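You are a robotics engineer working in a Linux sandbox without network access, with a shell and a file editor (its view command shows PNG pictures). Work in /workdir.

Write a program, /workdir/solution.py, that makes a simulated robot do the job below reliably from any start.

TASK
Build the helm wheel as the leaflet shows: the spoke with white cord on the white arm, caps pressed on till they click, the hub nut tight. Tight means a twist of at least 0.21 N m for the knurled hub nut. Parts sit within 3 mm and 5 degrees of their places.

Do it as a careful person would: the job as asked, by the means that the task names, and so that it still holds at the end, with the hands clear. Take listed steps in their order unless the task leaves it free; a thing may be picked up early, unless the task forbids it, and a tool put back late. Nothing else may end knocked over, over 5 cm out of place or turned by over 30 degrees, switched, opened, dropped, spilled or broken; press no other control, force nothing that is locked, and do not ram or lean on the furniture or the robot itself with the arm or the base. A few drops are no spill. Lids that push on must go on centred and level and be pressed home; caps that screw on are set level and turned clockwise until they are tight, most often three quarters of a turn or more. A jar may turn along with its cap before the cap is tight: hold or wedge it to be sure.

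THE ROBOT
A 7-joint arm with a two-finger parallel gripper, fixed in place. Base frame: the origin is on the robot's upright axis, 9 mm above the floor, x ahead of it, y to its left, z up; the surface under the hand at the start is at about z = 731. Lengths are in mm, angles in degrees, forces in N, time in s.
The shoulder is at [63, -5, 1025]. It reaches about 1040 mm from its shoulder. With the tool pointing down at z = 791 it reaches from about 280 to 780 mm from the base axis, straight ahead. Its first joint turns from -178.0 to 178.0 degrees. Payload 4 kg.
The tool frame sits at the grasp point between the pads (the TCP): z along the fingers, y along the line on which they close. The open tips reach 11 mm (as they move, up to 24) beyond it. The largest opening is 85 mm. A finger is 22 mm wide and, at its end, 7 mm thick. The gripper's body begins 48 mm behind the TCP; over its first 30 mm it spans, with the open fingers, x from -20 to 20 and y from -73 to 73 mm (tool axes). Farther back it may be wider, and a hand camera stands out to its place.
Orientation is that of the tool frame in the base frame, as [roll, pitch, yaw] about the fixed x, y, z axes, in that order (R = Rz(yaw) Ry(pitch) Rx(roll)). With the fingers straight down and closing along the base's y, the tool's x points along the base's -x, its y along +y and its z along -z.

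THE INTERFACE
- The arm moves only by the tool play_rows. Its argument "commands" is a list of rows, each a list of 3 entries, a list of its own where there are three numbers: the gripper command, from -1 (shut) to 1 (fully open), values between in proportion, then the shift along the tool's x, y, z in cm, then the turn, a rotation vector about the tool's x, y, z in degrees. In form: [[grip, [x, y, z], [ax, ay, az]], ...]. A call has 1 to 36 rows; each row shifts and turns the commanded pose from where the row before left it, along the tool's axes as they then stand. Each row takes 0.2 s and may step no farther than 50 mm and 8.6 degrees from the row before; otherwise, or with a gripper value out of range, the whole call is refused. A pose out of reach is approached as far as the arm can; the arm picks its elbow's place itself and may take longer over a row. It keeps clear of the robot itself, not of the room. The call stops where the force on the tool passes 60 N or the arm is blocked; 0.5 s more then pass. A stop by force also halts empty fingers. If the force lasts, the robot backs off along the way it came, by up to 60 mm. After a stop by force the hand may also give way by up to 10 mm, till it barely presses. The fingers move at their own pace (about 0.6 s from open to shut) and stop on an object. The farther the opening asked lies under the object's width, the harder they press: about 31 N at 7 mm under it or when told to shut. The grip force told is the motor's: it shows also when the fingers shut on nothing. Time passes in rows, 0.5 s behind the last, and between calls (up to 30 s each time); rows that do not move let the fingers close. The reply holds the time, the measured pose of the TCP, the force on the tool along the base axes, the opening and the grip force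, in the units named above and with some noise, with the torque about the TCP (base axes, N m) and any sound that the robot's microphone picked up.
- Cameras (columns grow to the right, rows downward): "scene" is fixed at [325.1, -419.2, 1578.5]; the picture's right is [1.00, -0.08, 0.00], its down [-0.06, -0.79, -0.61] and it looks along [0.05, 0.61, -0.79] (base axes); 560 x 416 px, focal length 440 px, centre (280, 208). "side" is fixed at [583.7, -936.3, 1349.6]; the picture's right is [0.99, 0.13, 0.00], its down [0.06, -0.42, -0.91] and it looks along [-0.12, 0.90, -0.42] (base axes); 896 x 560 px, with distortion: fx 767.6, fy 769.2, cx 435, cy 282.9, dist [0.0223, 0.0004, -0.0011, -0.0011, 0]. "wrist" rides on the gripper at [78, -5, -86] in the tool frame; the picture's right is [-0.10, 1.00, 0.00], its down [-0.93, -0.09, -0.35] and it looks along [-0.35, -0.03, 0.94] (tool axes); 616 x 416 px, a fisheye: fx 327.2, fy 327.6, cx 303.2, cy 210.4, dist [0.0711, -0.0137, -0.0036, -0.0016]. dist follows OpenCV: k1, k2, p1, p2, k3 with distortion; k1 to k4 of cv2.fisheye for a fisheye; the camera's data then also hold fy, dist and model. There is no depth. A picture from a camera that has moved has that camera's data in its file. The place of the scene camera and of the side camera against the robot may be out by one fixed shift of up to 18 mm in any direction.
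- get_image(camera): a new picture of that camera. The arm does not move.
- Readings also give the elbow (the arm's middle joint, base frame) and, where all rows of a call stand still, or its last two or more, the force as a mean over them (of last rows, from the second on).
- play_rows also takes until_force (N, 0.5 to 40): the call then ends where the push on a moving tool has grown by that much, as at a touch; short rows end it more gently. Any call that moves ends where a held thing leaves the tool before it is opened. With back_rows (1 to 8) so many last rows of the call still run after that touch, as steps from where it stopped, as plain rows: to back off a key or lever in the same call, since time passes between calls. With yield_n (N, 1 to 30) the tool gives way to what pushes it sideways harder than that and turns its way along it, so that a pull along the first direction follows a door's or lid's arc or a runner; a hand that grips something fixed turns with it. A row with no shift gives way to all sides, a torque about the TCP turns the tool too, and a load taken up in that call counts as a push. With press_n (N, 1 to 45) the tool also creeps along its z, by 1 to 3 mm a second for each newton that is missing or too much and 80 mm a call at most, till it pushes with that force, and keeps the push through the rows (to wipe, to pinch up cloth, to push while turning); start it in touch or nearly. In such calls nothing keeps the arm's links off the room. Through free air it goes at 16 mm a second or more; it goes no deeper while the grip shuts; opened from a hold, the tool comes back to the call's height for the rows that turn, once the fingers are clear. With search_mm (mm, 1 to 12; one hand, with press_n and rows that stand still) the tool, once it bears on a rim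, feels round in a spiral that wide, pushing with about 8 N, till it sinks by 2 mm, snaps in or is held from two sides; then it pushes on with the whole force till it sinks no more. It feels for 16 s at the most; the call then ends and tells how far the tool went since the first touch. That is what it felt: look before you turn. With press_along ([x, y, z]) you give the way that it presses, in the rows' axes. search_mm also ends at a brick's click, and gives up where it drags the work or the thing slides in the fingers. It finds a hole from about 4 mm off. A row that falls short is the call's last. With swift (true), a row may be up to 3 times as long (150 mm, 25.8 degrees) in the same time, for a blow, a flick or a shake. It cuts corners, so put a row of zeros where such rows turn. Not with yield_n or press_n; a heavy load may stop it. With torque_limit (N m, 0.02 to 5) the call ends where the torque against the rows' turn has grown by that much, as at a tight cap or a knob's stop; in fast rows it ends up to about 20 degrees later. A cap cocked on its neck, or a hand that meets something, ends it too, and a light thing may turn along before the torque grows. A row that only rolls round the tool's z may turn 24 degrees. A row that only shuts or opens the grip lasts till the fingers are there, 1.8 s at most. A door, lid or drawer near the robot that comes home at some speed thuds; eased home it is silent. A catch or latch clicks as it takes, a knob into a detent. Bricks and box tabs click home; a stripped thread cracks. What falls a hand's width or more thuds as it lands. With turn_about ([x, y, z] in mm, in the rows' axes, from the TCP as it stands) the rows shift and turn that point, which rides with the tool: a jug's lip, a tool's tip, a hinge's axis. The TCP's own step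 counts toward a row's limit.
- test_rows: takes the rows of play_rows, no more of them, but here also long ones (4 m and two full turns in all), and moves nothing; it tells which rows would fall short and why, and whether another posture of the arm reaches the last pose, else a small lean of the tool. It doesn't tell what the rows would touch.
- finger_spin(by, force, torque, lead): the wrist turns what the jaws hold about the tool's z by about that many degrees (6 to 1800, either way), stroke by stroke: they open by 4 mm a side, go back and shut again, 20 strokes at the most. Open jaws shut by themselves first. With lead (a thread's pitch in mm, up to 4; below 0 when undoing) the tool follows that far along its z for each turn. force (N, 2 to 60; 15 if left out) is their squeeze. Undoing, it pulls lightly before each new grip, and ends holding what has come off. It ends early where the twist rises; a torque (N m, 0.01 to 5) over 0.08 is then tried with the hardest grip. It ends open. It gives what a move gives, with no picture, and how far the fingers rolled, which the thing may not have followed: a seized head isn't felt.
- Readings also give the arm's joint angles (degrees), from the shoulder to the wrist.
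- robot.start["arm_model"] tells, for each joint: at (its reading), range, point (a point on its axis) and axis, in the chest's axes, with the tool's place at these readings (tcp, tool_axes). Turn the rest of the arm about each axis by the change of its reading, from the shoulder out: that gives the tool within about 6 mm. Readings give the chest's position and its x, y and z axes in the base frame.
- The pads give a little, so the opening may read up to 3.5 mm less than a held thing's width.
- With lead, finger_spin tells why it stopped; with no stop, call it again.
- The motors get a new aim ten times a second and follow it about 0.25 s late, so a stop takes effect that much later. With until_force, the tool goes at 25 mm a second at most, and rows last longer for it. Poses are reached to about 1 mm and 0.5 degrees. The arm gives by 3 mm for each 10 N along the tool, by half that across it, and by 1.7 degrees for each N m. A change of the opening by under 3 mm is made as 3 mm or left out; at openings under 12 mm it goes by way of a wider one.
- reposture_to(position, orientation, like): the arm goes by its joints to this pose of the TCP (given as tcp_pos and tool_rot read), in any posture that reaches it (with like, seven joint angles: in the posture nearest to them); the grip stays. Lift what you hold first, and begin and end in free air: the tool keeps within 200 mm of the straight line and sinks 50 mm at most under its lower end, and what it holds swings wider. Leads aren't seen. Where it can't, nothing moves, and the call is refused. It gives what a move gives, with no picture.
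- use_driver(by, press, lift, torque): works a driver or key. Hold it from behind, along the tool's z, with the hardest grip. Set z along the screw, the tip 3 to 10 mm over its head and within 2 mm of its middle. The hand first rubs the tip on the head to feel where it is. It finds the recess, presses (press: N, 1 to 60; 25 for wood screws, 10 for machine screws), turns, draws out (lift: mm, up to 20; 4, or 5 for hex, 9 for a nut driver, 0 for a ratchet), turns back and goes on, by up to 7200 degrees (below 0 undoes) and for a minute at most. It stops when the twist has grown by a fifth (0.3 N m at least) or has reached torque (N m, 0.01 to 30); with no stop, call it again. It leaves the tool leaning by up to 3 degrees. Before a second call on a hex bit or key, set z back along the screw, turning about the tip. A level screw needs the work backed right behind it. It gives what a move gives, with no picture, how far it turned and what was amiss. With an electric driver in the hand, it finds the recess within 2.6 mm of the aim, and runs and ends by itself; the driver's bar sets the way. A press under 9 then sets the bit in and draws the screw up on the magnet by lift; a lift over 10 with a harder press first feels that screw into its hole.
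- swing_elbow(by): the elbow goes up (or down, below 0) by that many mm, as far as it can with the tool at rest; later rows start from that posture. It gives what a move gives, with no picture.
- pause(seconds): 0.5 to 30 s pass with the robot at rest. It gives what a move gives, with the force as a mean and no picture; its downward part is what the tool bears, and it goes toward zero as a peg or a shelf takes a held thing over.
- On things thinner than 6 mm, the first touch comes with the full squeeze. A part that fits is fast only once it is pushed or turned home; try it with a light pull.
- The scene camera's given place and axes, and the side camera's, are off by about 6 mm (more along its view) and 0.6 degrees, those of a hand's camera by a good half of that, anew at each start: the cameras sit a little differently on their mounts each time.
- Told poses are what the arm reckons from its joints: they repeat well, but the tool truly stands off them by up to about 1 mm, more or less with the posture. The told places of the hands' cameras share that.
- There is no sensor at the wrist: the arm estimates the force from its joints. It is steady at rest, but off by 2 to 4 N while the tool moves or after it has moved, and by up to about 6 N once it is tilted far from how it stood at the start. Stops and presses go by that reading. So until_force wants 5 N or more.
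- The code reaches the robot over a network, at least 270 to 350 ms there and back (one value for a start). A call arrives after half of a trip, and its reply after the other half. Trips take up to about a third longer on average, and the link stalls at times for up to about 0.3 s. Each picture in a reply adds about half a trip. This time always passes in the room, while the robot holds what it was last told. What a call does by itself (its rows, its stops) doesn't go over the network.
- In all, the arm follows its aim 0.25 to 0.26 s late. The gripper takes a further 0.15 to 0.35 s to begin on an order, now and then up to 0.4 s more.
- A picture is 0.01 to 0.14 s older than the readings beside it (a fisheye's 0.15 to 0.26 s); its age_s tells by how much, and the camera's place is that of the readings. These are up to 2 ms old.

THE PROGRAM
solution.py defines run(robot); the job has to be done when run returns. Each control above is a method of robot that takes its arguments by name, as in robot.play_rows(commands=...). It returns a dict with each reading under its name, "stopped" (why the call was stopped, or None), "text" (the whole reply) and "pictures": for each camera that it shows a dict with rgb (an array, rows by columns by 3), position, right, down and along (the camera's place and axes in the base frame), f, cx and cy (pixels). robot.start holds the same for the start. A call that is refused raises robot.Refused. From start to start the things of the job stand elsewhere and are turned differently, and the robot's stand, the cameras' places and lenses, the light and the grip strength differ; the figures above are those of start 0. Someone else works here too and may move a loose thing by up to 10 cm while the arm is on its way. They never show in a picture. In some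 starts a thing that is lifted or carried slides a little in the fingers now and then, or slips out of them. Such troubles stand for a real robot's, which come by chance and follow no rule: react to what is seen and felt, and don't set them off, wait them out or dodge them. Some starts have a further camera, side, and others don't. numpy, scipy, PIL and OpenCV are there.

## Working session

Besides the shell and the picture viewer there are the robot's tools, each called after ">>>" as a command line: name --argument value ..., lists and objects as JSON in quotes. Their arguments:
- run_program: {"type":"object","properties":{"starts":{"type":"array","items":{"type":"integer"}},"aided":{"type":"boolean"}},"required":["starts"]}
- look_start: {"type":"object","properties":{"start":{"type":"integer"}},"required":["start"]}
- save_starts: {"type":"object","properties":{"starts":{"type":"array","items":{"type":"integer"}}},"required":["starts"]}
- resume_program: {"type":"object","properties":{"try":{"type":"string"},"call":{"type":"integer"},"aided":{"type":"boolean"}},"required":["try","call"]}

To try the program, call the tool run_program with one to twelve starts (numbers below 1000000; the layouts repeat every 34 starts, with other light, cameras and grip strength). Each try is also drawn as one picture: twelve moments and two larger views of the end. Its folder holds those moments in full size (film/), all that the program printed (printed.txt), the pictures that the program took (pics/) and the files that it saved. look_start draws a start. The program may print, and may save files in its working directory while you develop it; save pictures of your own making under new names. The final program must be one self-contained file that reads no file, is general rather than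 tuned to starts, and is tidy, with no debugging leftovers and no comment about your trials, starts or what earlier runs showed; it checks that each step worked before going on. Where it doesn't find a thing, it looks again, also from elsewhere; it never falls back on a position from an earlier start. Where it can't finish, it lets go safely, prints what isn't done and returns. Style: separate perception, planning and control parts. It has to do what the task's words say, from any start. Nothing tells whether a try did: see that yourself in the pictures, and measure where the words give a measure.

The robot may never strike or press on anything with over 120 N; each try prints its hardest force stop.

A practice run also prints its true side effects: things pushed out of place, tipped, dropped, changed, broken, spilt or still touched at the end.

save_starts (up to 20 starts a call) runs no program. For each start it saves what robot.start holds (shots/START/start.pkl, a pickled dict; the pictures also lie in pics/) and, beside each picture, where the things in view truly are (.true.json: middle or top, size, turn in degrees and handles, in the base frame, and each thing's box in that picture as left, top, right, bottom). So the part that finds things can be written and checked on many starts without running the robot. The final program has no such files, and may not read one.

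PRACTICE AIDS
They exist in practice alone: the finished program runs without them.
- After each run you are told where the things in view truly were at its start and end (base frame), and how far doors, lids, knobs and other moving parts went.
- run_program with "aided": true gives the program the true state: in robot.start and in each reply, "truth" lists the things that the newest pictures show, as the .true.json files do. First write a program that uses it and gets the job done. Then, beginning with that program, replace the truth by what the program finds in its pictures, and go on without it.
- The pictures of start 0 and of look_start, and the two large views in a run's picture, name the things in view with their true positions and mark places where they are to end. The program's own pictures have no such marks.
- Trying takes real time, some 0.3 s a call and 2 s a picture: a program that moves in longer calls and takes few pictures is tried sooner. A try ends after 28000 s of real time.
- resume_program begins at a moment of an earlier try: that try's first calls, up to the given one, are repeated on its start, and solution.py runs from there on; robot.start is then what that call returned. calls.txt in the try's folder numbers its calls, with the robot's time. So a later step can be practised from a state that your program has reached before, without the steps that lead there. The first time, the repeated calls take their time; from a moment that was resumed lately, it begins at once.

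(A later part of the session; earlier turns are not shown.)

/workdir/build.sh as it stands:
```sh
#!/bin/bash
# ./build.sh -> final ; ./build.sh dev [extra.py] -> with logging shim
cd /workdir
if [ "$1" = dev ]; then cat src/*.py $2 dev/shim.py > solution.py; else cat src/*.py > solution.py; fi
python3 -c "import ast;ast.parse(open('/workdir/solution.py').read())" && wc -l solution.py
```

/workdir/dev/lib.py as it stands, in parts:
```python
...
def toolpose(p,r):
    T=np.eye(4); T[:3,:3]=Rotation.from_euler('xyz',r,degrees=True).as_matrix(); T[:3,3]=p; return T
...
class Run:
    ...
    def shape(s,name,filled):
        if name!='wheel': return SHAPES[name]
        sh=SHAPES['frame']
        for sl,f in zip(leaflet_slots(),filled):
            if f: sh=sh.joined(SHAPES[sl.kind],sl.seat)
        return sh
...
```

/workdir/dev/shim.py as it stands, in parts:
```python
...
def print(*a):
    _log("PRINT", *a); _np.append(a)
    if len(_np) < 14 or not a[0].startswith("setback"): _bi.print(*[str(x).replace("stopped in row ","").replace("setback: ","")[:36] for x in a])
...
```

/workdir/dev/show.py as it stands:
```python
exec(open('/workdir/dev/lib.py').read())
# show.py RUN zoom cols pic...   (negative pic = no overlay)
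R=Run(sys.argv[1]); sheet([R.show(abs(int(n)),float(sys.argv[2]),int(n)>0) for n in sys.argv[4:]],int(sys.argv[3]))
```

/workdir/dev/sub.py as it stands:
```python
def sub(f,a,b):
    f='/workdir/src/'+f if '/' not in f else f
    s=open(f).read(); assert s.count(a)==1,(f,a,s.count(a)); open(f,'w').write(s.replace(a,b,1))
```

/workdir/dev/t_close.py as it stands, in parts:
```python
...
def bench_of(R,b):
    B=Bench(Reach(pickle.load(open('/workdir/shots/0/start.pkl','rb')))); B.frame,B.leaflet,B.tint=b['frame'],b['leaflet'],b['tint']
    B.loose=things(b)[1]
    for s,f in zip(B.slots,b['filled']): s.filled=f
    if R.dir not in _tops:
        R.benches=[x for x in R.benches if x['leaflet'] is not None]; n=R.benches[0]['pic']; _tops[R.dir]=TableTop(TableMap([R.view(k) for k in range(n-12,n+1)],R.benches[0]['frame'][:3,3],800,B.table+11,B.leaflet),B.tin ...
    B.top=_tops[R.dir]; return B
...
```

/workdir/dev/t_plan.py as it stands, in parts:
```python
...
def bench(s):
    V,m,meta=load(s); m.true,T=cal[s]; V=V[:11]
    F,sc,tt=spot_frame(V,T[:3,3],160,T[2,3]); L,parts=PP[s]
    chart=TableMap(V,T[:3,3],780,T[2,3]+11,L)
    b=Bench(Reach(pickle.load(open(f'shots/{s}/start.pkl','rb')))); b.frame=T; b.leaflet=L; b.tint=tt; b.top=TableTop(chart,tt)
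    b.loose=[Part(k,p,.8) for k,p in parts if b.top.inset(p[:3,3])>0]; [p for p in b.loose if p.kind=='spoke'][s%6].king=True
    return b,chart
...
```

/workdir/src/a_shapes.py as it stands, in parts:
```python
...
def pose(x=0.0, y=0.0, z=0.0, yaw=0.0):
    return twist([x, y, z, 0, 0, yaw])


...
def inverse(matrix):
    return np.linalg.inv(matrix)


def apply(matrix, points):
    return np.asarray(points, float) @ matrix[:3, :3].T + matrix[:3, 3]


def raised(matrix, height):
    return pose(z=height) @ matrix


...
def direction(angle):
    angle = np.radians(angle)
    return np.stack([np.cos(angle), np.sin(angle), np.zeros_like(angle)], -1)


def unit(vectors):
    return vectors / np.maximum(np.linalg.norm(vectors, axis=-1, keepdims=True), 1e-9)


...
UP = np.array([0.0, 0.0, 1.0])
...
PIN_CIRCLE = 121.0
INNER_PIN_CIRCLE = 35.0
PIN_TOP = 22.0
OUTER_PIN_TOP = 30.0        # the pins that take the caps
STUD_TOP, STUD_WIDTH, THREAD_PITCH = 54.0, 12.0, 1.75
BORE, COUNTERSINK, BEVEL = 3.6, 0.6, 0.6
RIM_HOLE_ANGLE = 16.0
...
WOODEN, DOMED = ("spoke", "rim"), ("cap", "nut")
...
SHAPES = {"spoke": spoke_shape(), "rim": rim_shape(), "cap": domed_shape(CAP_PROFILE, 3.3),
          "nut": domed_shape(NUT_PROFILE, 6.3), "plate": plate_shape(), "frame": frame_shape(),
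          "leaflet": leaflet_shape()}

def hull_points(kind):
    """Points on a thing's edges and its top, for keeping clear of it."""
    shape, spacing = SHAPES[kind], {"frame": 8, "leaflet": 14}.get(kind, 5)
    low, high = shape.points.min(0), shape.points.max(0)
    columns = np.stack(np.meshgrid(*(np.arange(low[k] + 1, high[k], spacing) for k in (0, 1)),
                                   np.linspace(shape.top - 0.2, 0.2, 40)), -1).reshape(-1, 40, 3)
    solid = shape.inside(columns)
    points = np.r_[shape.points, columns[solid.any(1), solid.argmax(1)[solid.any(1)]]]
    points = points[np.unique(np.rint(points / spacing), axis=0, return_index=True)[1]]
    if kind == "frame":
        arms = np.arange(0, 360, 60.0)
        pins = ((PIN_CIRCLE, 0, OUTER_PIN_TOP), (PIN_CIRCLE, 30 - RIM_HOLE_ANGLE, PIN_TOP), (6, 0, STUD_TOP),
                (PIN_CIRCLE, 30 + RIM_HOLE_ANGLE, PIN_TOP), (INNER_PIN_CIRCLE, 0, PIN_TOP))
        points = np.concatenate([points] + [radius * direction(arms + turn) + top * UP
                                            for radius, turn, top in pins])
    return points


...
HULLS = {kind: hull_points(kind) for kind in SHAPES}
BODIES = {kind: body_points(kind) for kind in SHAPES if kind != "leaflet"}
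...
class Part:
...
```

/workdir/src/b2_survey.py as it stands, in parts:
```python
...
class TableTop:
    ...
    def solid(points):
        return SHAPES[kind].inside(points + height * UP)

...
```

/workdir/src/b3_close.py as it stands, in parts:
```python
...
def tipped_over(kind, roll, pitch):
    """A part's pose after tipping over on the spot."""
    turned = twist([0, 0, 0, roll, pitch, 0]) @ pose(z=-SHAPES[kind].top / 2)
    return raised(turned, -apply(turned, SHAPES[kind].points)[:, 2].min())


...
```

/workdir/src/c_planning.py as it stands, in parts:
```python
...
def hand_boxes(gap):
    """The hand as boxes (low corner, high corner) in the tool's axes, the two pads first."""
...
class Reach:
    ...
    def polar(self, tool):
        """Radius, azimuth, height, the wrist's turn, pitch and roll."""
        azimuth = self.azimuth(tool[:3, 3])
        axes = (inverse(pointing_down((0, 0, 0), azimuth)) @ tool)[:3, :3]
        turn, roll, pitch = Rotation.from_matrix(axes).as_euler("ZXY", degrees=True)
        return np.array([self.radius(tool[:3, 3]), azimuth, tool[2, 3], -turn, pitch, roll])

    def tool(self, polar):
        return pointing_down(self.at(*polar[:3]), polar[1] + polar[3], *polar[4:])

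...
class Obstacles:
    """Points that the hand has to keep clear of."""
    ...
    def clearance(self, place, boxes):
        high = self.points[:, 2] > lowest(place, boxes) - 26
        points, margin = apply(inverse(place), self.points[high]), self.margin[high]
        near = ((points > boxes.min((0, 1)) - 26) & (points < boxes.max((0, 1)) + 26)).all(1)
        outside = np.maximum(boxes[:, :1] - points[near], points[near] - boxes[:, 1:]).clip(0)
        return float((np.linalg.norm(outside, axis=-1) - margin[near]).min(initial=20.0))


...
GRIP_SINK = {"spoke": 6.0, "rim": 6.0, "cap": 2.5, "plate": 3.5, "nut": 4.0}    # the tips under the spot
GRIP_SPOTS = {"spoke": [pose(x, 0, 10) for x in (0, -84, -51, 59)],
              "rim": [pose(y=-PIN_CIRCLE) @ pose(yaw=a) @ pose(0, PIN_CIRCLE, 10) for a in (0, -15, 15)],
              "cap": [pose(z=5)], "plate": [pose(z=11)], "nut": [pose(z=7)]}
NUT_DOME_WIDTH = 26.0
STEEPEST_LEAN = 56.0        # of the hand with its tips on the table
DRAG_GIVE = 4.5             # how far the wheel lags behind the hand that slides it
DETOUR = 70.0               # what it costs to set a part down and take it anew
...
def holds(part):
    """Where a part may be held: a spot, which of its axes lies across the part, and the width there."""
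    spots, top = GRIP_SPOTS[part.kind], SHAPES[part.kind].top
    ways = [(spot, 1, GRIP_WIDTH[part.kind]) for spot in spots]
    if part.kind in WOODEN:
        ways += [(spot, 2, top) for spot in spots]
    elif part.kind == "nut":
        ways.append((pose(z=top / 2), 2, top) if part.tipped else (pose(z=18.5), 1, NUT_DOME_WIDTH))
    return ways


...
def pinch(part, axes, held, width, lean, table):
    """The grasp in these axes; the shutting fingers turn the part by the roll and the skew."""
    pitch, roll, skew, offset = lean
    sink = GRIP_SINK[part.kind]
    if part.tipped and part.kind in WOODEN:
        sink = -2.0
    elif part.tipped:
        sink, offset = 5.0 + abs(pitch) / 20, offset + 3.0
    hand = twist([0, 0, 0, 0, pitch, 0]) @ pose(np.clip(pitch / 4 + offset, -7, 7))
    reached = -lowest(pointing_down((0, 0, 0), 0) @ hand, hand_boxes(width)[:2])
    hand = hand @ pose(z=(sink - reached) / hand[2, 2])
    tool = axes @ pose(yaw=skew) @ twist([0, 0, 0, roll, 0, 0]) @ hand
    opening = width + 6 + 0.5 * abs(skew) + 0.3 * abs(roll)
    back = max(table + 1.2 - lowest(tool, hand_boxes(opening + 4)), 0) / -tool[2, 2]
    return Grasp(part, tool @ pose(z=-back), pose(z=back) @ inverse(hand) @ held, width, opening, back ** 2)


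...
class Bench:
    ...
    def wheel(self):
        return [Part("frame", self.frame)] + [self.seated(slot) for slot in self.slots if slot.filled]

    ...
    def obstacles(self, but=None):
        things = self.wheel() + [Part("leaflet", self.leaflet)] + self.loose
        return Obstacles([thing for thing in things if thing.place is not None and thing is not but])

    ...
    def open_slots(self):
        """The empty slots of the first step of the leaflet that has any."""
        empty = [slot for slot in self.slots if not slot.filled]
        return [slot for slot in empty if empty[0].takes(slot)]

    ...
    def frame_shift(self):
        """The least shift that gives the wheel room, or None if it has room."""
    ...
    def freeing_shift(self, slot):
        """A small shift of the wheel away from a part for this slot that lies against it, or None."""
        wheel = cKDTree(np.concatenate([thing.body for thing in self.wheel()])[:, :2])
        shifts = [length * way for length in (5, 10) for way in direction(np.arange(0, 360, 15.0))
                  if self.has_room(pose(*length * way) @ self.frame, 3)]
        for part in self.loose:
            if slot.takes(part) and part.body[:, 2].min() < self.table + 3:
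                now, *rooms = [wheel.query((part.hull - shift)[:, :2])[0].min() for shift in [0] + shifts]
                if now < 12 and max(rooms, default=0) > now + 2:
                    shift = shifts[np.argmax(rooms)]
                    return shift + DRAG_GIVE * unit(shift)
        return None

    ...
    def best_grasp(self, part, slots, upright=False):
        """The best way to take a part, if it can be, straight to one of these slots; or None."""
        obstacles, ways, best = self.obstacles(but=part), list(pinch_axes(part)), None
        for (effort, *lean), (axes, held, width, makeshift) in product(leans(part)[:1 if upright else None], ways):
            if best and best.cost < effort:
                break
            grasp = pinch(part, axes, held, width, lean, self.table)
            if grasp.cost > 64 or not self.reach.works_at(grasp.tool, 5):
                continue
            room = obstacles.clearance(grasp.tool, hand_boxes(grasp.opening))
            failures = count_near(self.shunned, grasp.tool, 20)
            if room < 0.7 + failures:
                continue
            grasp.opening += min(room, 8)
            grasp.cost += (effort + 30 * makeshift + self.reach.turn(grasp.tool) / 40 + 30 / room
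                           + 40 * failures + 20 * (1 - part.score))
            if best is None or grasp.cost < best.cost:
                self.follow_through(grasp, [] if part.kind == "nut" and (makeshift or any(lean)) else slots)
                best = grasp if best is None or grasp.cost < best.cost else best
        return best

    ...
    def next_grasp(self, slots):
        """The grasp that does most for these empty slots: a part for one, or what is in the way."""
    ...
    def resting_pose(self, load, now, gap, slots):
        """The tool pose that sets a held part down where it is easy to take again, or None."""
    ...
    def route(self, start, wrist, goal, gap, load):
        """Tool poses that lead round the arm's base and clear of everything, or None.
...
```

```bash
cd /workdir && cat > dev/t_window.py <<'E'
__name__='x'; exec(open('/workdir/dev/t_plan.py').read())
rng=np.random.default_rng(1); kind=sys.argv[1]
for s in (0,3):
  b,_=bench(s); sh=b.frame_shift()
  if sh is not None: b.frame=pose(*sh)@b.frame
  F=b.frame
  for sl in b.slots: sl.filled=sl.kind in WOODEN or (kind=='nut' and sl.kind!='nut')
  for trial in range(int(sys.argv[2])):
    b.frame=F; tilt=[0,90,90,127,180,0][trial%6]
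    W=cKDTree(np.concatenate([t.body for t in b.wheel()]))
    while True:
        p=Part(kind,F@pose(*rng.uniform(50,105)*direction(np.array(rng.uniform(0,360))),rng.uniform(0,360))@tipped_over(kind,0,tilt),.8)
        if W.query(p.hull)[0].min()>2.2: break
    b.loose=[p]; out=[]; t0=time.time()
    for it in range(4):
        g=b.next_grasp(b.open_slots())
        if g:
            D=np.concatenate([apply(t.place,SHAPES[t.kind].points) for t in b.wheel()]); o=Obstacles([]); o.points=D; o.margin=np.zeros(len(D))
            out.append('grasp w%.0f cost %.0f open %.1f pitch %.0f true room %.1f'%(g.width,g.cost,g.opening,b.reach.polar(g.tool)[4],min(o.clearance(g.tool@pose(z=-k),hand_boxes(g.opening)) for k in (0,4,8,12))))
            ld=replace(p,place=g.held); b.loose=[]; t=b.resting_pose(ld,raised(g.tool,30),g.width,b.open_slots())
            out.append('rest '+('None' if t is None else 'tilt %.0f %s route %s'%(Part(kind,t@g.held).tilt,b.reach.polar(t).round(),b.route(raised(g.tool,30),b.reach.polar(g.tool)[3],raised(t,30),g.width,ld) is not None))); break
        sh=b.freeing_shift(b.open_slots()[0])
        if sh is None: out.append('STUCK'); break
        out.append('shift%.0f'%np.linalg.norm(sh)); b.frame=pose(*sh-DRAG_GIVE*unit(sh))@b.frame
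    print(s,tilt,*out,'%.0fs'%(time.time()-t0),flush=True)
E
timeout 560 python3 dev/t_window.py nut 12
```

```text
0 0 shift14 grasp w32 cost 48 open 38.3 pitch -0 true room 0.0 rest tilt 0 [626.  70. 756. -50.  -0.   0.] route True 3s
0 90 shift10 grasp w25 cost 45 open 35.4 pitch 0 true room 2.7 rest tilt 34 [587.  35. 760. 165.   0.  56.] route True 2s
0 90 grasp w25 cost 85 open 32.3 pitch 16 true room 0.4 rest tilt 34 [395.  26. 760. -26.  -0. -56.] route True 1s
0 127 grasp w32 cost 153 open 43.5 pitch 16 true room 0.0 rest tilt 71 [ 371.   24.  756. -104.  -40.    0.] route True 1s
0 180 shift14 grasp w32 cost 147 open 41.6 pitch -40 true room 1.8 rest tilt 84 [631.  71. 752. -91.  56.   0.] route True 2s
0 0 grasp w26 cost 116 open 34.6 pitch -0 true room 1.9 rest tilt 0 [376.  27. 768.  -7.  -0.   0.] route True 2s
0 0 grasp w26 cost 148 open 33.5 pitch -24 true room 1.2 rest tilt 0 [619.  73. 770. -53. -24.  -0.] route True 2s
0 90 grasp w32 cost 115 open 48.6 pitch 8 true room 0.7 rest tilt 42 [635.  71. 760. -51.  56.   0.] route True 1s
0 90 shift14 grasp w32 cost 17 open 40.3 pitch 0 true room 1.3 rest tilt 34 [ 459.   83.  757. -103.   56.    0.] route True 1s
0 127 shift14 grasp w32 cost 137 open 39.1 pitch 16 true room 1.3 rest tilt 87 [632.  68. 762.  92.  56.  -0.] route True 1s
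0 180 shift14 grasp w32 cost 152 open 39.8 pitch -40 true room 2.0 rest tilt 84 [ 448.   82.  752. -102.   56.    0.] route True 2s
0 0 grasp w32 cost 20 open 40.3 pitch 0 true room 1.6 rest tilt 0 [622.  72. 756.   8.   0.   0.] route True 2s
3 0 grasp w32 cost 17 open 41.6 pitch -0 true room 2.0 rest tilt 0 [600.  29. 759.  -9.  -0.   0.] route True 1s
3 90 grasp w32 cost 35 open 39.7 pitch 16 true room 1.8 rest tilt 34 [588.  26. 758. -66. -40.  -0.] route True 1s
3 90 shift14 grasp w32 cost 29 open 38.9 pitch 0 true room 1.6 rest tilt 34 [557.  76. 760. 104.  56.  -0.] route True 1s
3 127 grasp w32 cost 136 open 38.4 pitch 16 true room 0.0 rest tilt 71 [704.  61. 760.  99. -40.   0.] route True 1s
3 180 shift15 grasp w32 cost 155 open 40.2 pitch -16 true room 2.2 rest tilt 108 [607.  28. 760.  92.  56.   0.] route True 2s
3 0 grasp w26 cost 154 open 33.2 pitch -24 true room 0.7 rest tilt 0 [584.  73. 774.  27. -24.   0.] route True 2s
3 0 grasp w32 cost 21 open 40.5 pitch 0 true room 1.4 rest tilt 0 [564.  73. 759. -93.  -0.   0.] route True 2s
3 90 shift15 grasp w32 cost 38 open 39.6 pitch 16 true room 1.0 rest tilt 34 [ 570.   72.  758. -112.  -40.   -0.] route True 1s
3 90 grasp w25 cost 51 open 33.2 pitch -0 true room 1.1 rest tilt 34 [572.  27. 763.  -7.   0. -56.] route True 1s
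3 127 shift14 grasp w32 cost 101 open 39.5 pitch -8 true room 1.3 rest tilt 63 [516.  78. 762. 122.  56.  -0.] route True 1s
3 180 grasp w32 cost 148 open 41.5 pitch -40 true room 3.2 rest tilt 84 [ 559.   75.  755. -115.   56.   -0.] route True 2s
3 0 grasp w32 cost 126 open 38.3 pitch -16 true room 0.2 rest tilt 0 [548.  74. 761. -34. -16.   0.] route True 2s
```

```bash
cd /workdir && cat > tmp/e.py <<'E'
exec(open('/workdir/dev/sub.py').read())
P='src/c_planning.py'
sub(P,"opening = width + 6 + 0.5","opening = width + 4 + 0.5")
sub(P,"hand_boxes(opening + 4)","hand_boxes(opening + 6)")
sub(P,'''            room = obstacles.clearance(grasp.tool, hand_boxes(grasp.opening))
''','''            room = obstacles.clearance(grasp.tool, hand_boxes(grasp.opening)) - 1
''')
sub(P,"if room < 0.7 + failures:","if room < 0.6 + failures:")
sub(P,"grasp.opening += min(room, 8)","grasp.opening += min(room, 10)")
A='src/a_shapes.py'
sub(A,'''    points = np.r_[shape.points, columns[solid.any(1), solid.argmax(1)[solid.any(1)]]]
    points = points[np.unique(np.rint(points / spacing), axis=0, return_index=True)[1]]
''','''    top = columns[solid.any(1), solid.argmax(1)[solid.any(1)]]
    points = np.r_[thinned(shape.edges[:, 0], spacing / 2), thinned(shape.skin[:, 0], 0.8 * spacing), top]
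''')
sub(A,'''def hull_points(kind):''','''def thinned(points, spacing):
    return points[np.unique(np.rint(points / spacing), axis=0, return_index=True)[1]]


def hull_points(kind):''')
E
python3 -c "
exec(open('dev/lib.py').read()); print({k:len(v) for k,v in HULLS.items()})"; python3 tmp/e.py && python3 -c "
exec(open('dev/lib.py').read()); print({k:len(v) for k,v in HULLS.items()})"; timeout 560 python3 dev/t_window.py nut 12 | cut -c1-80
```

```text
{'spoke': 443, 'rim': 219, 'cap': 42, 'nut': 159, 'plate': 307, 'frame': 679, 'leaflet': 400}
{'spoke': 739, 'rim': 418, 'cap': 173, 'nut': 460, 'plate': 533, 'frame': 1664, 'leaflet': 552}
0 0 grasp w32 cost 23 open 37.8 pitch -0 true room 1.8 rest tilt 0 [644.  70. 75
0 90 shift14 grasp w25 cost 53 open 32.5 pitch 8 true room 2.2 rest tilt 34 [412
0 90 grasp w32 cost 84 open 41.2 pitch 16 true room 1.1 rest tilt 34 [ 371.   24
0 127 grasp w32 cost 162 open 46.9 pitch 16 true room 2.2 rest tilt 71 [627.  72
0 180 grasp w32 cost 155 open 37.3 pitch -40 true room 2.0 rest tilt 84 [401.  2
0 0 shift10 grasp w26 cost 158 open 30.8 pitch 16 true room 0.0 rest tilt 0 [642
0 0 grasp w32 cost 31 open 36.9 pitch -0 true room 1.6 rest tilt 0 [644.  70. 75
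0 90 shift14 grasp w32 cost 21 open 37.5 pitch 0 true room 1.6 rest tilt 34 [ 45
0 90 shift14 grasp w32 cost 33 open 36.6 pitch 0 true room 1.9 rest tilt 34 [ 44
0 127 shift10 STUCK 1s
0 180 grasp w32 cost 147 open 39.0 pitch -32 true room 3.4 rest tilt 92 [607.  7
0 0 grasp w32 cost 19 open 38.8 pitch -0 true room 2.7 rest tilt 0 [644.  70. 75
3 0 grasp w26 cost 144 open 31.4 pitch -16 true room 0.7 rest tilt 0 [564.  73. 
3 90 grasp w25 cost 61 open 30.7 pitch 0 true room 2.0 rest tilt 34 [582.  74. 7
3 90 shift15 grasp w32 cost 52 open 41.7 pitch 0 true room 1.0 rest tilt 34 [607
3 127 shift14 grasp w32 cost 119 open 37.1 pitch 8 true room 1.6 rest tilt 79 [7
3 180 grasp w32 cost 150 open 38.4 pitch -40 true room 2.9 rest tilt 84 [583.  7
3 0 grasp w26 cost 154 open 31.3 pitch -24 true room 1.7 rest tilt 0 [565.  74. 
3 0 grasp w26 cost 115 open 32.8 pitch 0 true room 2.9 rest tilt 0 [393.  29. 77
3 90 shift14 grasp w32 cost 28 open 37.0 pitch 0 true room 2.2 rest tilt 34 [526
3 90 grasp w25 cost 67 open 30.6 pitch 8 true room 0.7 rest tilt 34 [552.  74. 7
3 127 shift14 shift10 grasp w32 cost 104 open 36.9 pitch -16 true room 1.1 rest 
3 180 shift14 grasp w32 cost 162 open 36.8 pitch -24 true room 2.0 rest tilt 100
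3 0 grasp w26 cost 111 open 34.2 pitch 0 true room 3.7 rest tilt 0 [393.  29. 77
```

```bash
cd /workdir && cat > tmp/e.py <<'E'
exec(open('/workdir/dev/sub.py').read())
P='src/c_planning.py'
sub(P,'''            room = obstacles.clearance(grasp.tool, hand_boxes(grasp.opening)) - 1
''','''            boxes = hand_boxes(grasp.opening)
            room = min(obstacles.clearance(grasp.tool @ pose(z=-back), boxes) for back in (0, 5, 10)) - 1
''')
E
python3 tmp/e.py; (timeout 560 python3 dev/t_window.py cap 12 | cut -c1-80 > tmp/o1.txt &  timeout 560 python3 dev/t_plan.py 0 3 21 22 > tmp/o2.txt; wait); cat tmp/o1.txt tmp/o2.txt
```

```text
0 0 grasp w16 cost 35 open 21.8 pitch 0 true room 2.2 rest tilt 0 [403.  27. 757
0 90 shift14 grasp w16 cost 86 open 20.6 pitch 8 true room 0.5 rest tilt 42 [639
0 90 shift14 STUCK 3s
0 127 grasp w16 cost 143 open 20.9 pitch 8 true room 0.8 rest tilt 79 [632.  68.
0 180 grasp w16 cost 151 open 22.7 pitch -24 true room 2.8 rest tilt 100 [579.  
0 0 shift14 grasp w16 cost 17 open 22.9 pitch 0 true room 3.0 rest tilt 0 [ 456.
0 0 grasp w16 cost 15 open 26.4 pitch -0 true room 5.3 rest tilt 0 [631.  69. 75
0 90 shift14 grasp w16 cost 21 open 22.1 pitch 0 true room 2.3 rest tilt 34 [584
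0 90 shift14 STUCK 3s
0 127 grasp w16 cost 174 open 25.7 pitch 0 true room 1.7 rest tilt 87 [448.  82.
0 180 grasp w16 cost 169 open 22.2 pitch -32 true room 2.3 rest tilt 92 [581.  3
0 0 grasp w16 cost 37 open 21.6 pitch -0 true room 2.7 rest tilt 0 [440.  80. 75
3 0 shift14 grasp w16 cost 35 open 23.0 pitch -0 true room 3.2 rest tilt 0 [592.
3 90 shift10 STUCK 2s
3 90 shift14 grasp w16 cost 15 open 22.6 pitch 0 true room 3.1 rest tilt 34 [707
3 127 shift14 grasp w16 cost 110 open 22.8 pitch -16 true room 2.8 rest tilt 55 
3 180 grasp w16 cost 150 open 24.0 pitch 0 true room 3.6 rest tilt 124 [597.  29
3 0 grasp w16 cost 16 open 23.0 pitch 0 true room 3.8 rest tilt 0 [376.  33. 760
3 0 shift10 STUCK 8s
3 90 shift14 grasp w16 cost 68 open 20.5 pitch 16 true room 1.3 rest tilt 34 [69
3 90 grasp w16 cost 118 open 21.0 pitch -8 true room 0.8 rest tilt 58 [704.  61.
3 127 shift14 grasp w16 cost 252 open 20.6 pitch -32 true room 1.3 rest tilt 145
3 180 grasp w16 cost 146 open 24.8 pitch -32 true room 5.8 rest tilt 92 [552.  7
3 0 shift14 grasp w16 cost 34 open 22.9 pitch -0 true room 3.1 rest tilt 0 [592.
0 42s max 4 vp444444444444444444444 SHIFT14 s10 +39 s8 s8 s12 s20(p7 r0) s84(p23 r13) r12 r13 r14 r16 +7 r14 +7 r45 +7 c6 c6 c9 c11 c9 c11 p10 n84(p8 r0) DOWN n10
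3 43s max 7 vp444444444444444444444 s77 DOWN SHIFT34 s10 s8 s9 s11 s14 s31(p16 r0) r11 r12 r14 +7 r15 r14 +22 r77(p31 r0) +7 c5 c8 c10 c7 c10 c12 p18(p8 r0) n11
21 38s max 5 vp444444444444444444444 SHIFT42 s25(p-15 r0) s12 s9 +14 s14 s72(p15 r13) s189(p23 r13) DOWN s19 r12 r14 r12 +7 r16 r16 +7 r21(p8 r0) +7 c5 c7 c8 c10 c10 c12 p26(p15 r0) n10
22 32s max 6 vp444444444444444444444 s9 s11 s11 s16 s16 s22(p-8 r0) r12 r12 r13 +7 r15 +7 r14 +23 r15 +7 c6 c8 c7 c10 c9 c14 p36(p24 r0) n11
```

```bash
cd /workdir && sed -i 's/if now < 12 and/if now < 22 and/' src/c_planning.py && (timeout 560 python3 dev/t_window.py cap 18 | cut -c1-80 > tmp/o1.txt &  timeout 560 python3 dev/t_window.py nut 18 | cut -c1-80 > tmp/o2.txt; wait); grep -c grasp tmp/o1.txt tmp/o2.txt; grep STUCK tmp/o1.txt tmp/o2.txt; grep -h 'room 0' tmp/o1.txt tmp/o2.txt
```

```text
tmp/o1.txt:34
tmp/o2.txt:35
tmp/o1.txt:0 90 shift10 STUCK 3s
tmp/o1.txt:3 0 shift10 STUCK 7s
tmp/o2.txt:0 127 shift10 STUCK 1s
0 90 shift14 grasp w16 cost 86 open 20.6 pitch 8 true room 0.5 rest tilt 42 [639
0 127 grasp w16 cost 143 open 20.9 pitch 8 true room 0.8 rest tilt 79 [632.  68.
3 90 grasp w16 cost 118 open 21.0 pitch -8 true room 0.8 rest tilt 58 [704.  61.
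0 0 shift10 grasp w26 cost 158 open 30.8 pitch 16 true room 0.0 rest tilt 0 [642
0 0 grasp w26 cost 143 open 31.4 pitch -16 true room 0.7 rest tilt 0 [622.  72. 
3 90 grasp w25 cost 67 open 30.6 pitch 8 true room 0.7 rest tilt 34 [552.  74. 7
3 90 shift14 grasp w25 cost 81 open 30.2 pitch 8 true room 0.0 rest tilt 34 [719
```

```bash
cd /workdir && python3 dev/show.py 014_start23 1.0 2 37 34 && cp tmp/a.png tmp/b.png; python3 dev/show.py 014_start18 1.0 2 45 50 && python3 -c "
import cv2,numpy as np
cv2.imwrite('tmp/a.png',np.vstack([cv2.imread('tmp/b.png'),cv2.imread('tmp/a.png')]))"; grep -E '^(== pick|   traces|PRINT)' runs/014_start23/out.txt | sed -n 3,32p | cut -c1-170;  grep -E '^(== pick|   traces|PRINT)' runs/014_start18/out.txt | sed -n 5,22p | cut -c1-170
```

```text
== pick grasp(spoke@42,629/-49 s0.90 -> spoke 4 cost=9 open=34 polar=[629.  92. 763.  39.   0.  -0.]) (338s)
== pick grasp(spoke@103,447/-140 s0.87 -> spoke 2 cost=11 open=34 polar=[449.  85. 763. -44.  -0.  -0.]) (398s)
PRINT setback: test drop spoke
   traces spoke pics 33 spoke!180@462,402/20 s0.88 [ 462.36  402.17  759.64 -177.2   -30.85   -0.05] maxq 0.88 13s
== pick grasp(spoke!180@462,402/20 s0.88 -> None cost=169 open=34 polar=[531.  47. 777. -27. -32.   0.]) (479s)
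PRINT setback: the fingers missed the spoke
   traces spoke pics 38 spoke!179@463,401/19 s0.87 [ 462.83  400.98  759.34 -176.15  -29.46   -0.3 ] maxq 0.87 16s
== pick grasp(spoke!179@463,401/19 s0.87 -> None cost=172 open=34 polar=[623.  42. 777. -23.  -8.   1.]) (546s)
PRINT setback: the fingers missed the spoke
   traces spoke pics 43 spoke!178@462,401/19 s0.84 [ 461.92  400.74  759.26 -175.26  -28.77    0.77] maxq 0.84 11s
== pick grasp(spoke!178@462,401/19 s0.84 -> None cost=174 open=34 polar=[523.  47. 776. -29.  -8.   2.]) (608s)
PRINT setback: the fingers missed the spoke
   traces spoke pics 48 spoke!179@462,401/19 s0.86 [ 461.89  401.1   759.56 -176.69  -29.5    -0.33] maxq 0.86 13s
== pick grasp(spoke!179@462,401/19 s0.86 -> None cost=174 open=34 polar=[616.  43. 778. 156. -24.  -1.]) (667s)
PRINT setback: the fingers missed the spoke
   traces spoke pics 67 spoke!178@461,401/19 s0.86 [ 461.49  400.67  758.87 -175.98  -28.76    0.6 ] maxq 0.86 11s
   traces spoke pics 71 spoke@461,401/19 s0.85 [461.39 400.5  739.76  -0.47  -0.48  18.63] maxq 0.86 8s
== pick grasp(spoke@461,401/19 s0.85 -> None cost=38 open=34 polar=[620.  43. 768. 156.   0.   1.]) (897s)
== pick grasp(spoke!90@229,571/20 s0.80 -> None cost=7 open=34 polar=[587.  73. 771. -53.  -0.   0.]) (949s)
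== pick grasp(spoke@88,685/130 s0.88 -> spoke 2 cost=14 open=34 polar=[ 685.   88.  763. -137.    0.    0.]) (1002s)
== pick grasp(spoke@169,540/59 s0.86 -> spoke 1 cost=12 open=34 polar=[550.  79. 763. 161.   0.   0.]) (1068s)
== pick grasp(spoke@163,774/-16 s0.87 -> spoke 3 cost=58 open=38 polar=[776.  82. 764.  82.   0. -14.]) (1132s)
== pick grasp(rim@668,347/-178 s0.96 -> rim piece 2 cost=10 open=44 polar=[700.  30. 762. -28.  -0.   0.]) (1204s)
== pick grasp(rim@426,54/-58 s0.91 -> rim piece 1 cost=12 open=44 polar=[370.   8. 762. 114.   0.   0.]) (1249s)
== pick grasp(rim@474,109/-31 s0.90 -> rim piece 6 cost=13 open=44 polar=[428.  15. 762. -46.  -0.  -0.]) (1293s)
== pick grasp(rim@523,154/-36 s0.90 -> rim piece 5 cost=12 open=44 polar=[488.  18. 762. -55.  -0.   0.]) (1341s)
== pick grasp(rim@615,273/-53 s0.89 -> rim piece 4 cost=12 open=44 polar=[618.  26. 762. -79.  -0.  -0.]) (1392s)
== pick grasp(rim@552,220/-53 s0.81 -> rim piece 3 cost=16 open=44 polar=[539.  24. 762. -77.  -0.   0.]) (1441s)
PRINT setback: test drop rim
== pick grasp(rim@482,476/154 s0.89 -> rim piece 3 cost=15 open=44 polar=[636.  48. 762. -74.  -0.  -0.]) (1485s)
PRINT setback: stopped in row 19: the held thing left the tool; the commanded pose is now the measured one
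== pick grasp(spoke@510,-245/-158 s0.91 -> spoke 5 cost=11 open=34 polar=[512. -29. 764.  51.   0.  -0.]) (435s)
== pick grasp(spoke@325,413/-99 s0.92 -> spoke 4 cost=13 open=33 polar=[491.  57. 764.  23.   0.   0.]) (499s)
PRINT setback: test drop spoke
   traces spoke pics 41 spoke!13@602,103/-16 s0.89 [601.54 103.04 745.83  10.45   7.57 -16.76] maxq 0.89 24s
== pick grasp(spoke!13@602,103/-16 s0.89 -> None cost=11 open=30 polar=[551.  10. 773. -28.  -0.   9.]) (586s)
PRINT setback: the fingers met something
   traces spoke pics 46 spoke!13@602,103/-16 s0.85 [602.07 103.05 745.42   9.87   7.81 -16.66] maxq 0.86 13s
== pick grasp(spoke!13@602,103/-16 s0.85 -> None cost=15 open=30 polar=[551.  10. 773. 152.   0.  -9.]) (643s)
PRINT setback: the fingers met something
   traces spoke pics 51 spoke!167@604,100/-16 s0.87 [ 603.9    99.54  765.1  -167.26   24.67   11.44] maxq 0.87 13s
== pick grasp(spoke!167@604,100/-16 s0.87 -> None cost=158 open=34 polar=[548.  11. 783. 152. -16.  -2.]) (712s)
== pick grasp(spoke@285,434/85 s0.94 -> spoke 4 cost=13 open=34 polar=[ 489.   63.  764. -158.   -0.   -0.]) (777s)
== pick grasp(nut@506,-128/0 s0.91 -> None cost=73 open=46 polar=[464. -16. 762.   1.   0.   0.]) (850s)
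== pick grasp(spoke!90@592,401/-81 s0.77 -> None cost=38 open=34 polar=[632.  33. 772.  67.   0.  -0.]) (896s)
PRINT setback: stopped in row 11: the held thing left the tool; the commanded pose is now the measured one
== pick grasp(spoke!90@555,340/-93 s0.72 -> None cost=38 open=34 polar=[648.  41. 772.  46.   0.  -0.]) (939s)
== pick grasp(spoke@431,507/-137 s0.88 -> spoke 3 cost=8 open=34 polar=[628.  54. 764. -11.  -0.   0.]) (994s)
```

View /workdir/tmp/a.png

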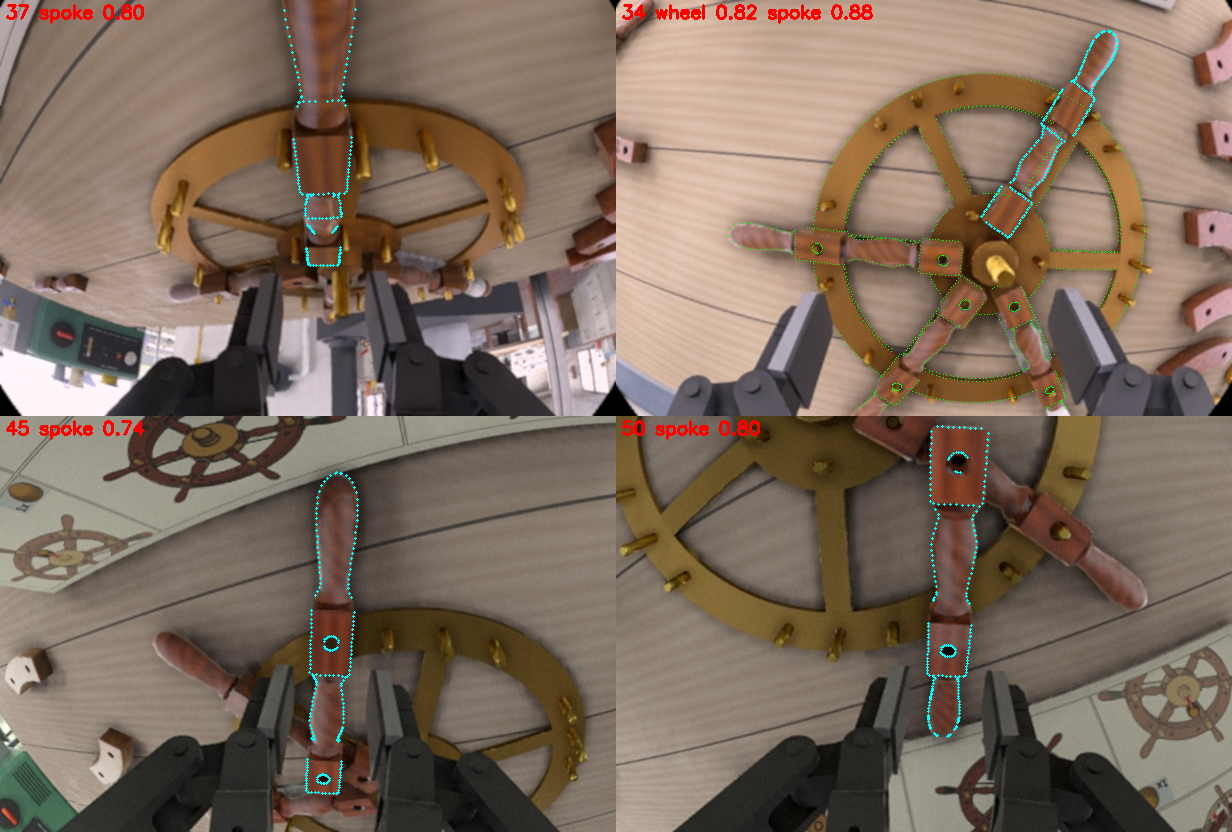

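```bash
cd /workdir && for s in runs/01[0-4]*; do grep -B7 'SETBACK in pick the fingers missed' $s/out.txt | grep 'g=0 ' | sed -E 's/ (F|M|q)\[[^]]*\]//g' | sed "s|^|$s |" | cut -c1-200; done; cat > tmp/t.py <<'E'
__name__='x'; exec(open('/workdir/dev/t_close.py').read())
R=Run('014_start18')
for n,p,r in ((45,[602.9,97.6,780.4],[-171.1,0.1,-17.8]),(50,[602.3,97.8,780.1],[171.5,-0.1,162.8])):
  b=[b for b in R.benches if b['pic']<n][-1]
  B=bench_of(R,b)
  T=toolpose(p,r)
  boxes=hand_boxes(30); print('table',B.table)
  for th in B.wheel()+B.loose:
    P=apply(inverse(T)@th.place,np.r_[SHAPES[th.kind].points,BODIES[th.kind],HULLS[th.kind]])
    d=np.linalg.norm(np.maximum(boxes[:,:1]-P,P-boxes[:,1:]).clip(0),axis=-1)
    k=np.unravel_index(d.argmin(),d.shape)
    if d.min()<12: print(th.kind,d.min().round(1),'box',k[0],P[k[1]],apply(inverse(B.frame)@T,P[k[1]]))
E
python3 tmp/t.py; grep -h 'g=0 ' runs/01[0-4]*/out.txt | grep 'n=1 ' | grep -o 'gap[0-9]*' | sort | uniq -c
```

```text
runs/010_start0 #186 play_rows n=1 g=0 d=[0.0 0.0 0.0] | t413.1 [431.0 79.2 759.6] [179.9 0.2 118.2] mean force: [-0.33 1.23 1.02] gap0.0 gf22.3 
runs/010_start3 #261 play_rows n=1 g=0 d=[0.0 0.0 0.0] | t564.4 [639.0 4.7 761.1] [-179.8 0.0 -2.7] mean force: [0.75 -1.35 1.73] gap0.0 gf30.5 
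runs/013_start7 #363 play_rows n=1 g=0 d=[0.0 0.0 0.0] | t799.0 [560.7 -52.8 769.3] [-179.9 0.0 -15.2] mean force: [0.12 -0.27 -0.76] gap0.0 gf22.0 
runs/014_start23 #163 play_rows n=1 g=0 d=[0.0 0.0 0.0] | t413.1 [423.7 387.6 777.2] [180.0 32.1 19.7] mean force: [1.22 -1.07 -2.97] gap15.5 gf22.3 
runs/014_start23 #187 play_rows n=1 g=0 d=[0.0 0.0 0.0] | t472.2 [520.5 420.7 777.9] [-178.5 8.0 19.2] mean force: [-0.75 1.67 -1.35] gap0.0 gf12.1 
runs/014_start23 #211 play_rows n=1 g=0 d=[0.0 0.0 0.0] | t527.3 [417.4 385.4 781.8] [-177.5 7.5 19.3] mean force: [-0.59 0.8 2.98] gap0.0 gf11.6 
runs/014_start23 #236 play_rows n=1 g=0 d=[0.0 0.0 0.0] | t588.9 [512.3 418.4 778.1] [179.4 24.0 -161.5] mean force: [-1.35 3.0 -0.98] gap15.5 gf21.5 
table 736.2655730698993
frame 4.7 box 0 [-1.07 27.24 18.14] [ -33.35 -116.31   22.  ]
spoke 4.4 box 0 [-11.3   10.57  13.96] [ -14.53 -115.63   28.73]
table 736.265543967518
frame 4.4 box 1 [  0.57 -26.92  18.06] [ -33.35 -116.31   22.  ]
spoke 4.9 box 1 [-10.7  -10.09  17.39] [ -24.73 -134.38   25.13]
    284 gap0
     17 gap11
      2 gap14
    294 gap15
    179 gap16
      1 gap17
    125 gap19
    373 gap20
      5 gap28
     69 gap29
    451 gap30
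    204 gap31
     37 gap32
```

```bash
cd /workdir && cat > tmp/e.py <<'E'
exec(open('/workdir/dev/sub.py').read())
P='src/c_planning.py'
sub(P,'''        ways += [(spot, 2, top) for spot in spots]
    elif part.kind == "nut":''','''        ways += [(spot, 2, top) for spot in spots]
    if part.kind == "spoke":
        ways += [(pose(x, 0, top / 2), axis, BULGE_WIDTH) for x in (-51, 59) for axis in (1, 2)]
    elif part.kind == "nut":''')
sub(P,"for x in (0, -84, -51, 59)]","for x in (0, -84)]")
sub(P,"NUT_DOME_WIDTH = 26.0\n","NUT_DOME_WIDTH = 26.0\nBULGE_WIDTH = 18.0          # of a spoke's turned neck and handle\n")
sub(P,"        sink = -2.0\n","        sink = 4.0 if width == BULGE_WIDTH else -2.0\n")
A='src/a_shapes.py'
sub(A,'''        arms = np.arange(0, 360, 60.0)
        pins = ((PIN_CIRCLE, 0, OUTER_PIN_TOP), (PIN_CIRCLE, 30 - RIM_HOLE_ANGLE, PIN_TOP), (6, 0, STUD_TOP),
                (PIN_CIRCLE, 30 + RIM_HOLE_ANGLE, PIN_TOP), (INNER_PIN_CIRCLE, 0, PIN_TOP))
        points = np.concatenate([points] + [radius * direction(arms + turn) + top * UP
                                            for radius, turn, top in pins])
''','''        arms = np.arange(0, 360, 60.0)
        pins = ((PIN_CIRCLE, 0, OUTER_PIN_TOP), (PIN_CIRCLE, 30 - RIM_HOLE_ANGLE, PIN_TOP), (3, 0, STUD_TOP),
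                (PIN_CIRCLE, 30 + RIM_HOLE_ANGLE, PIN_TOP), (INNER_PIN_CIRCLE, 0, PIN_TOP))
        points = np.concatenate([points] + [radius * direction(arms + turn) + top * UP + BORE * out
                                            for radius, turn, top in pins for out in direction(arms)])
''')
E
python3 tmp/e.py; timeout 500 python3 dev/t_plan.py 4 14 && ./build.sh dev
```

```text
4 40s max 7 vp444444444444444444444 s76 DOWN SHIFT30 s11 s6 s9 s12 s12 s108(p31 r0) DOWN s19 r11 r13 r13 +7 r15 r14 +7 r23(p8 r0) +7 c5 c7 c8 c10 c10 c12 p10 n10
14 32s max 4 vp444444444444444444444 s9 s11 s12 s12 s20(p8 r0) s64(p0 r14) r12 r15 +7 r13 +7 r15 +7 r87(p24 r-14) +7 r103(p40 r0) +7 c6 c7 c8 c10 c10 c38(p24 r0) p11 n83(p8 r0) DOWN n11
2225 solution.py
```

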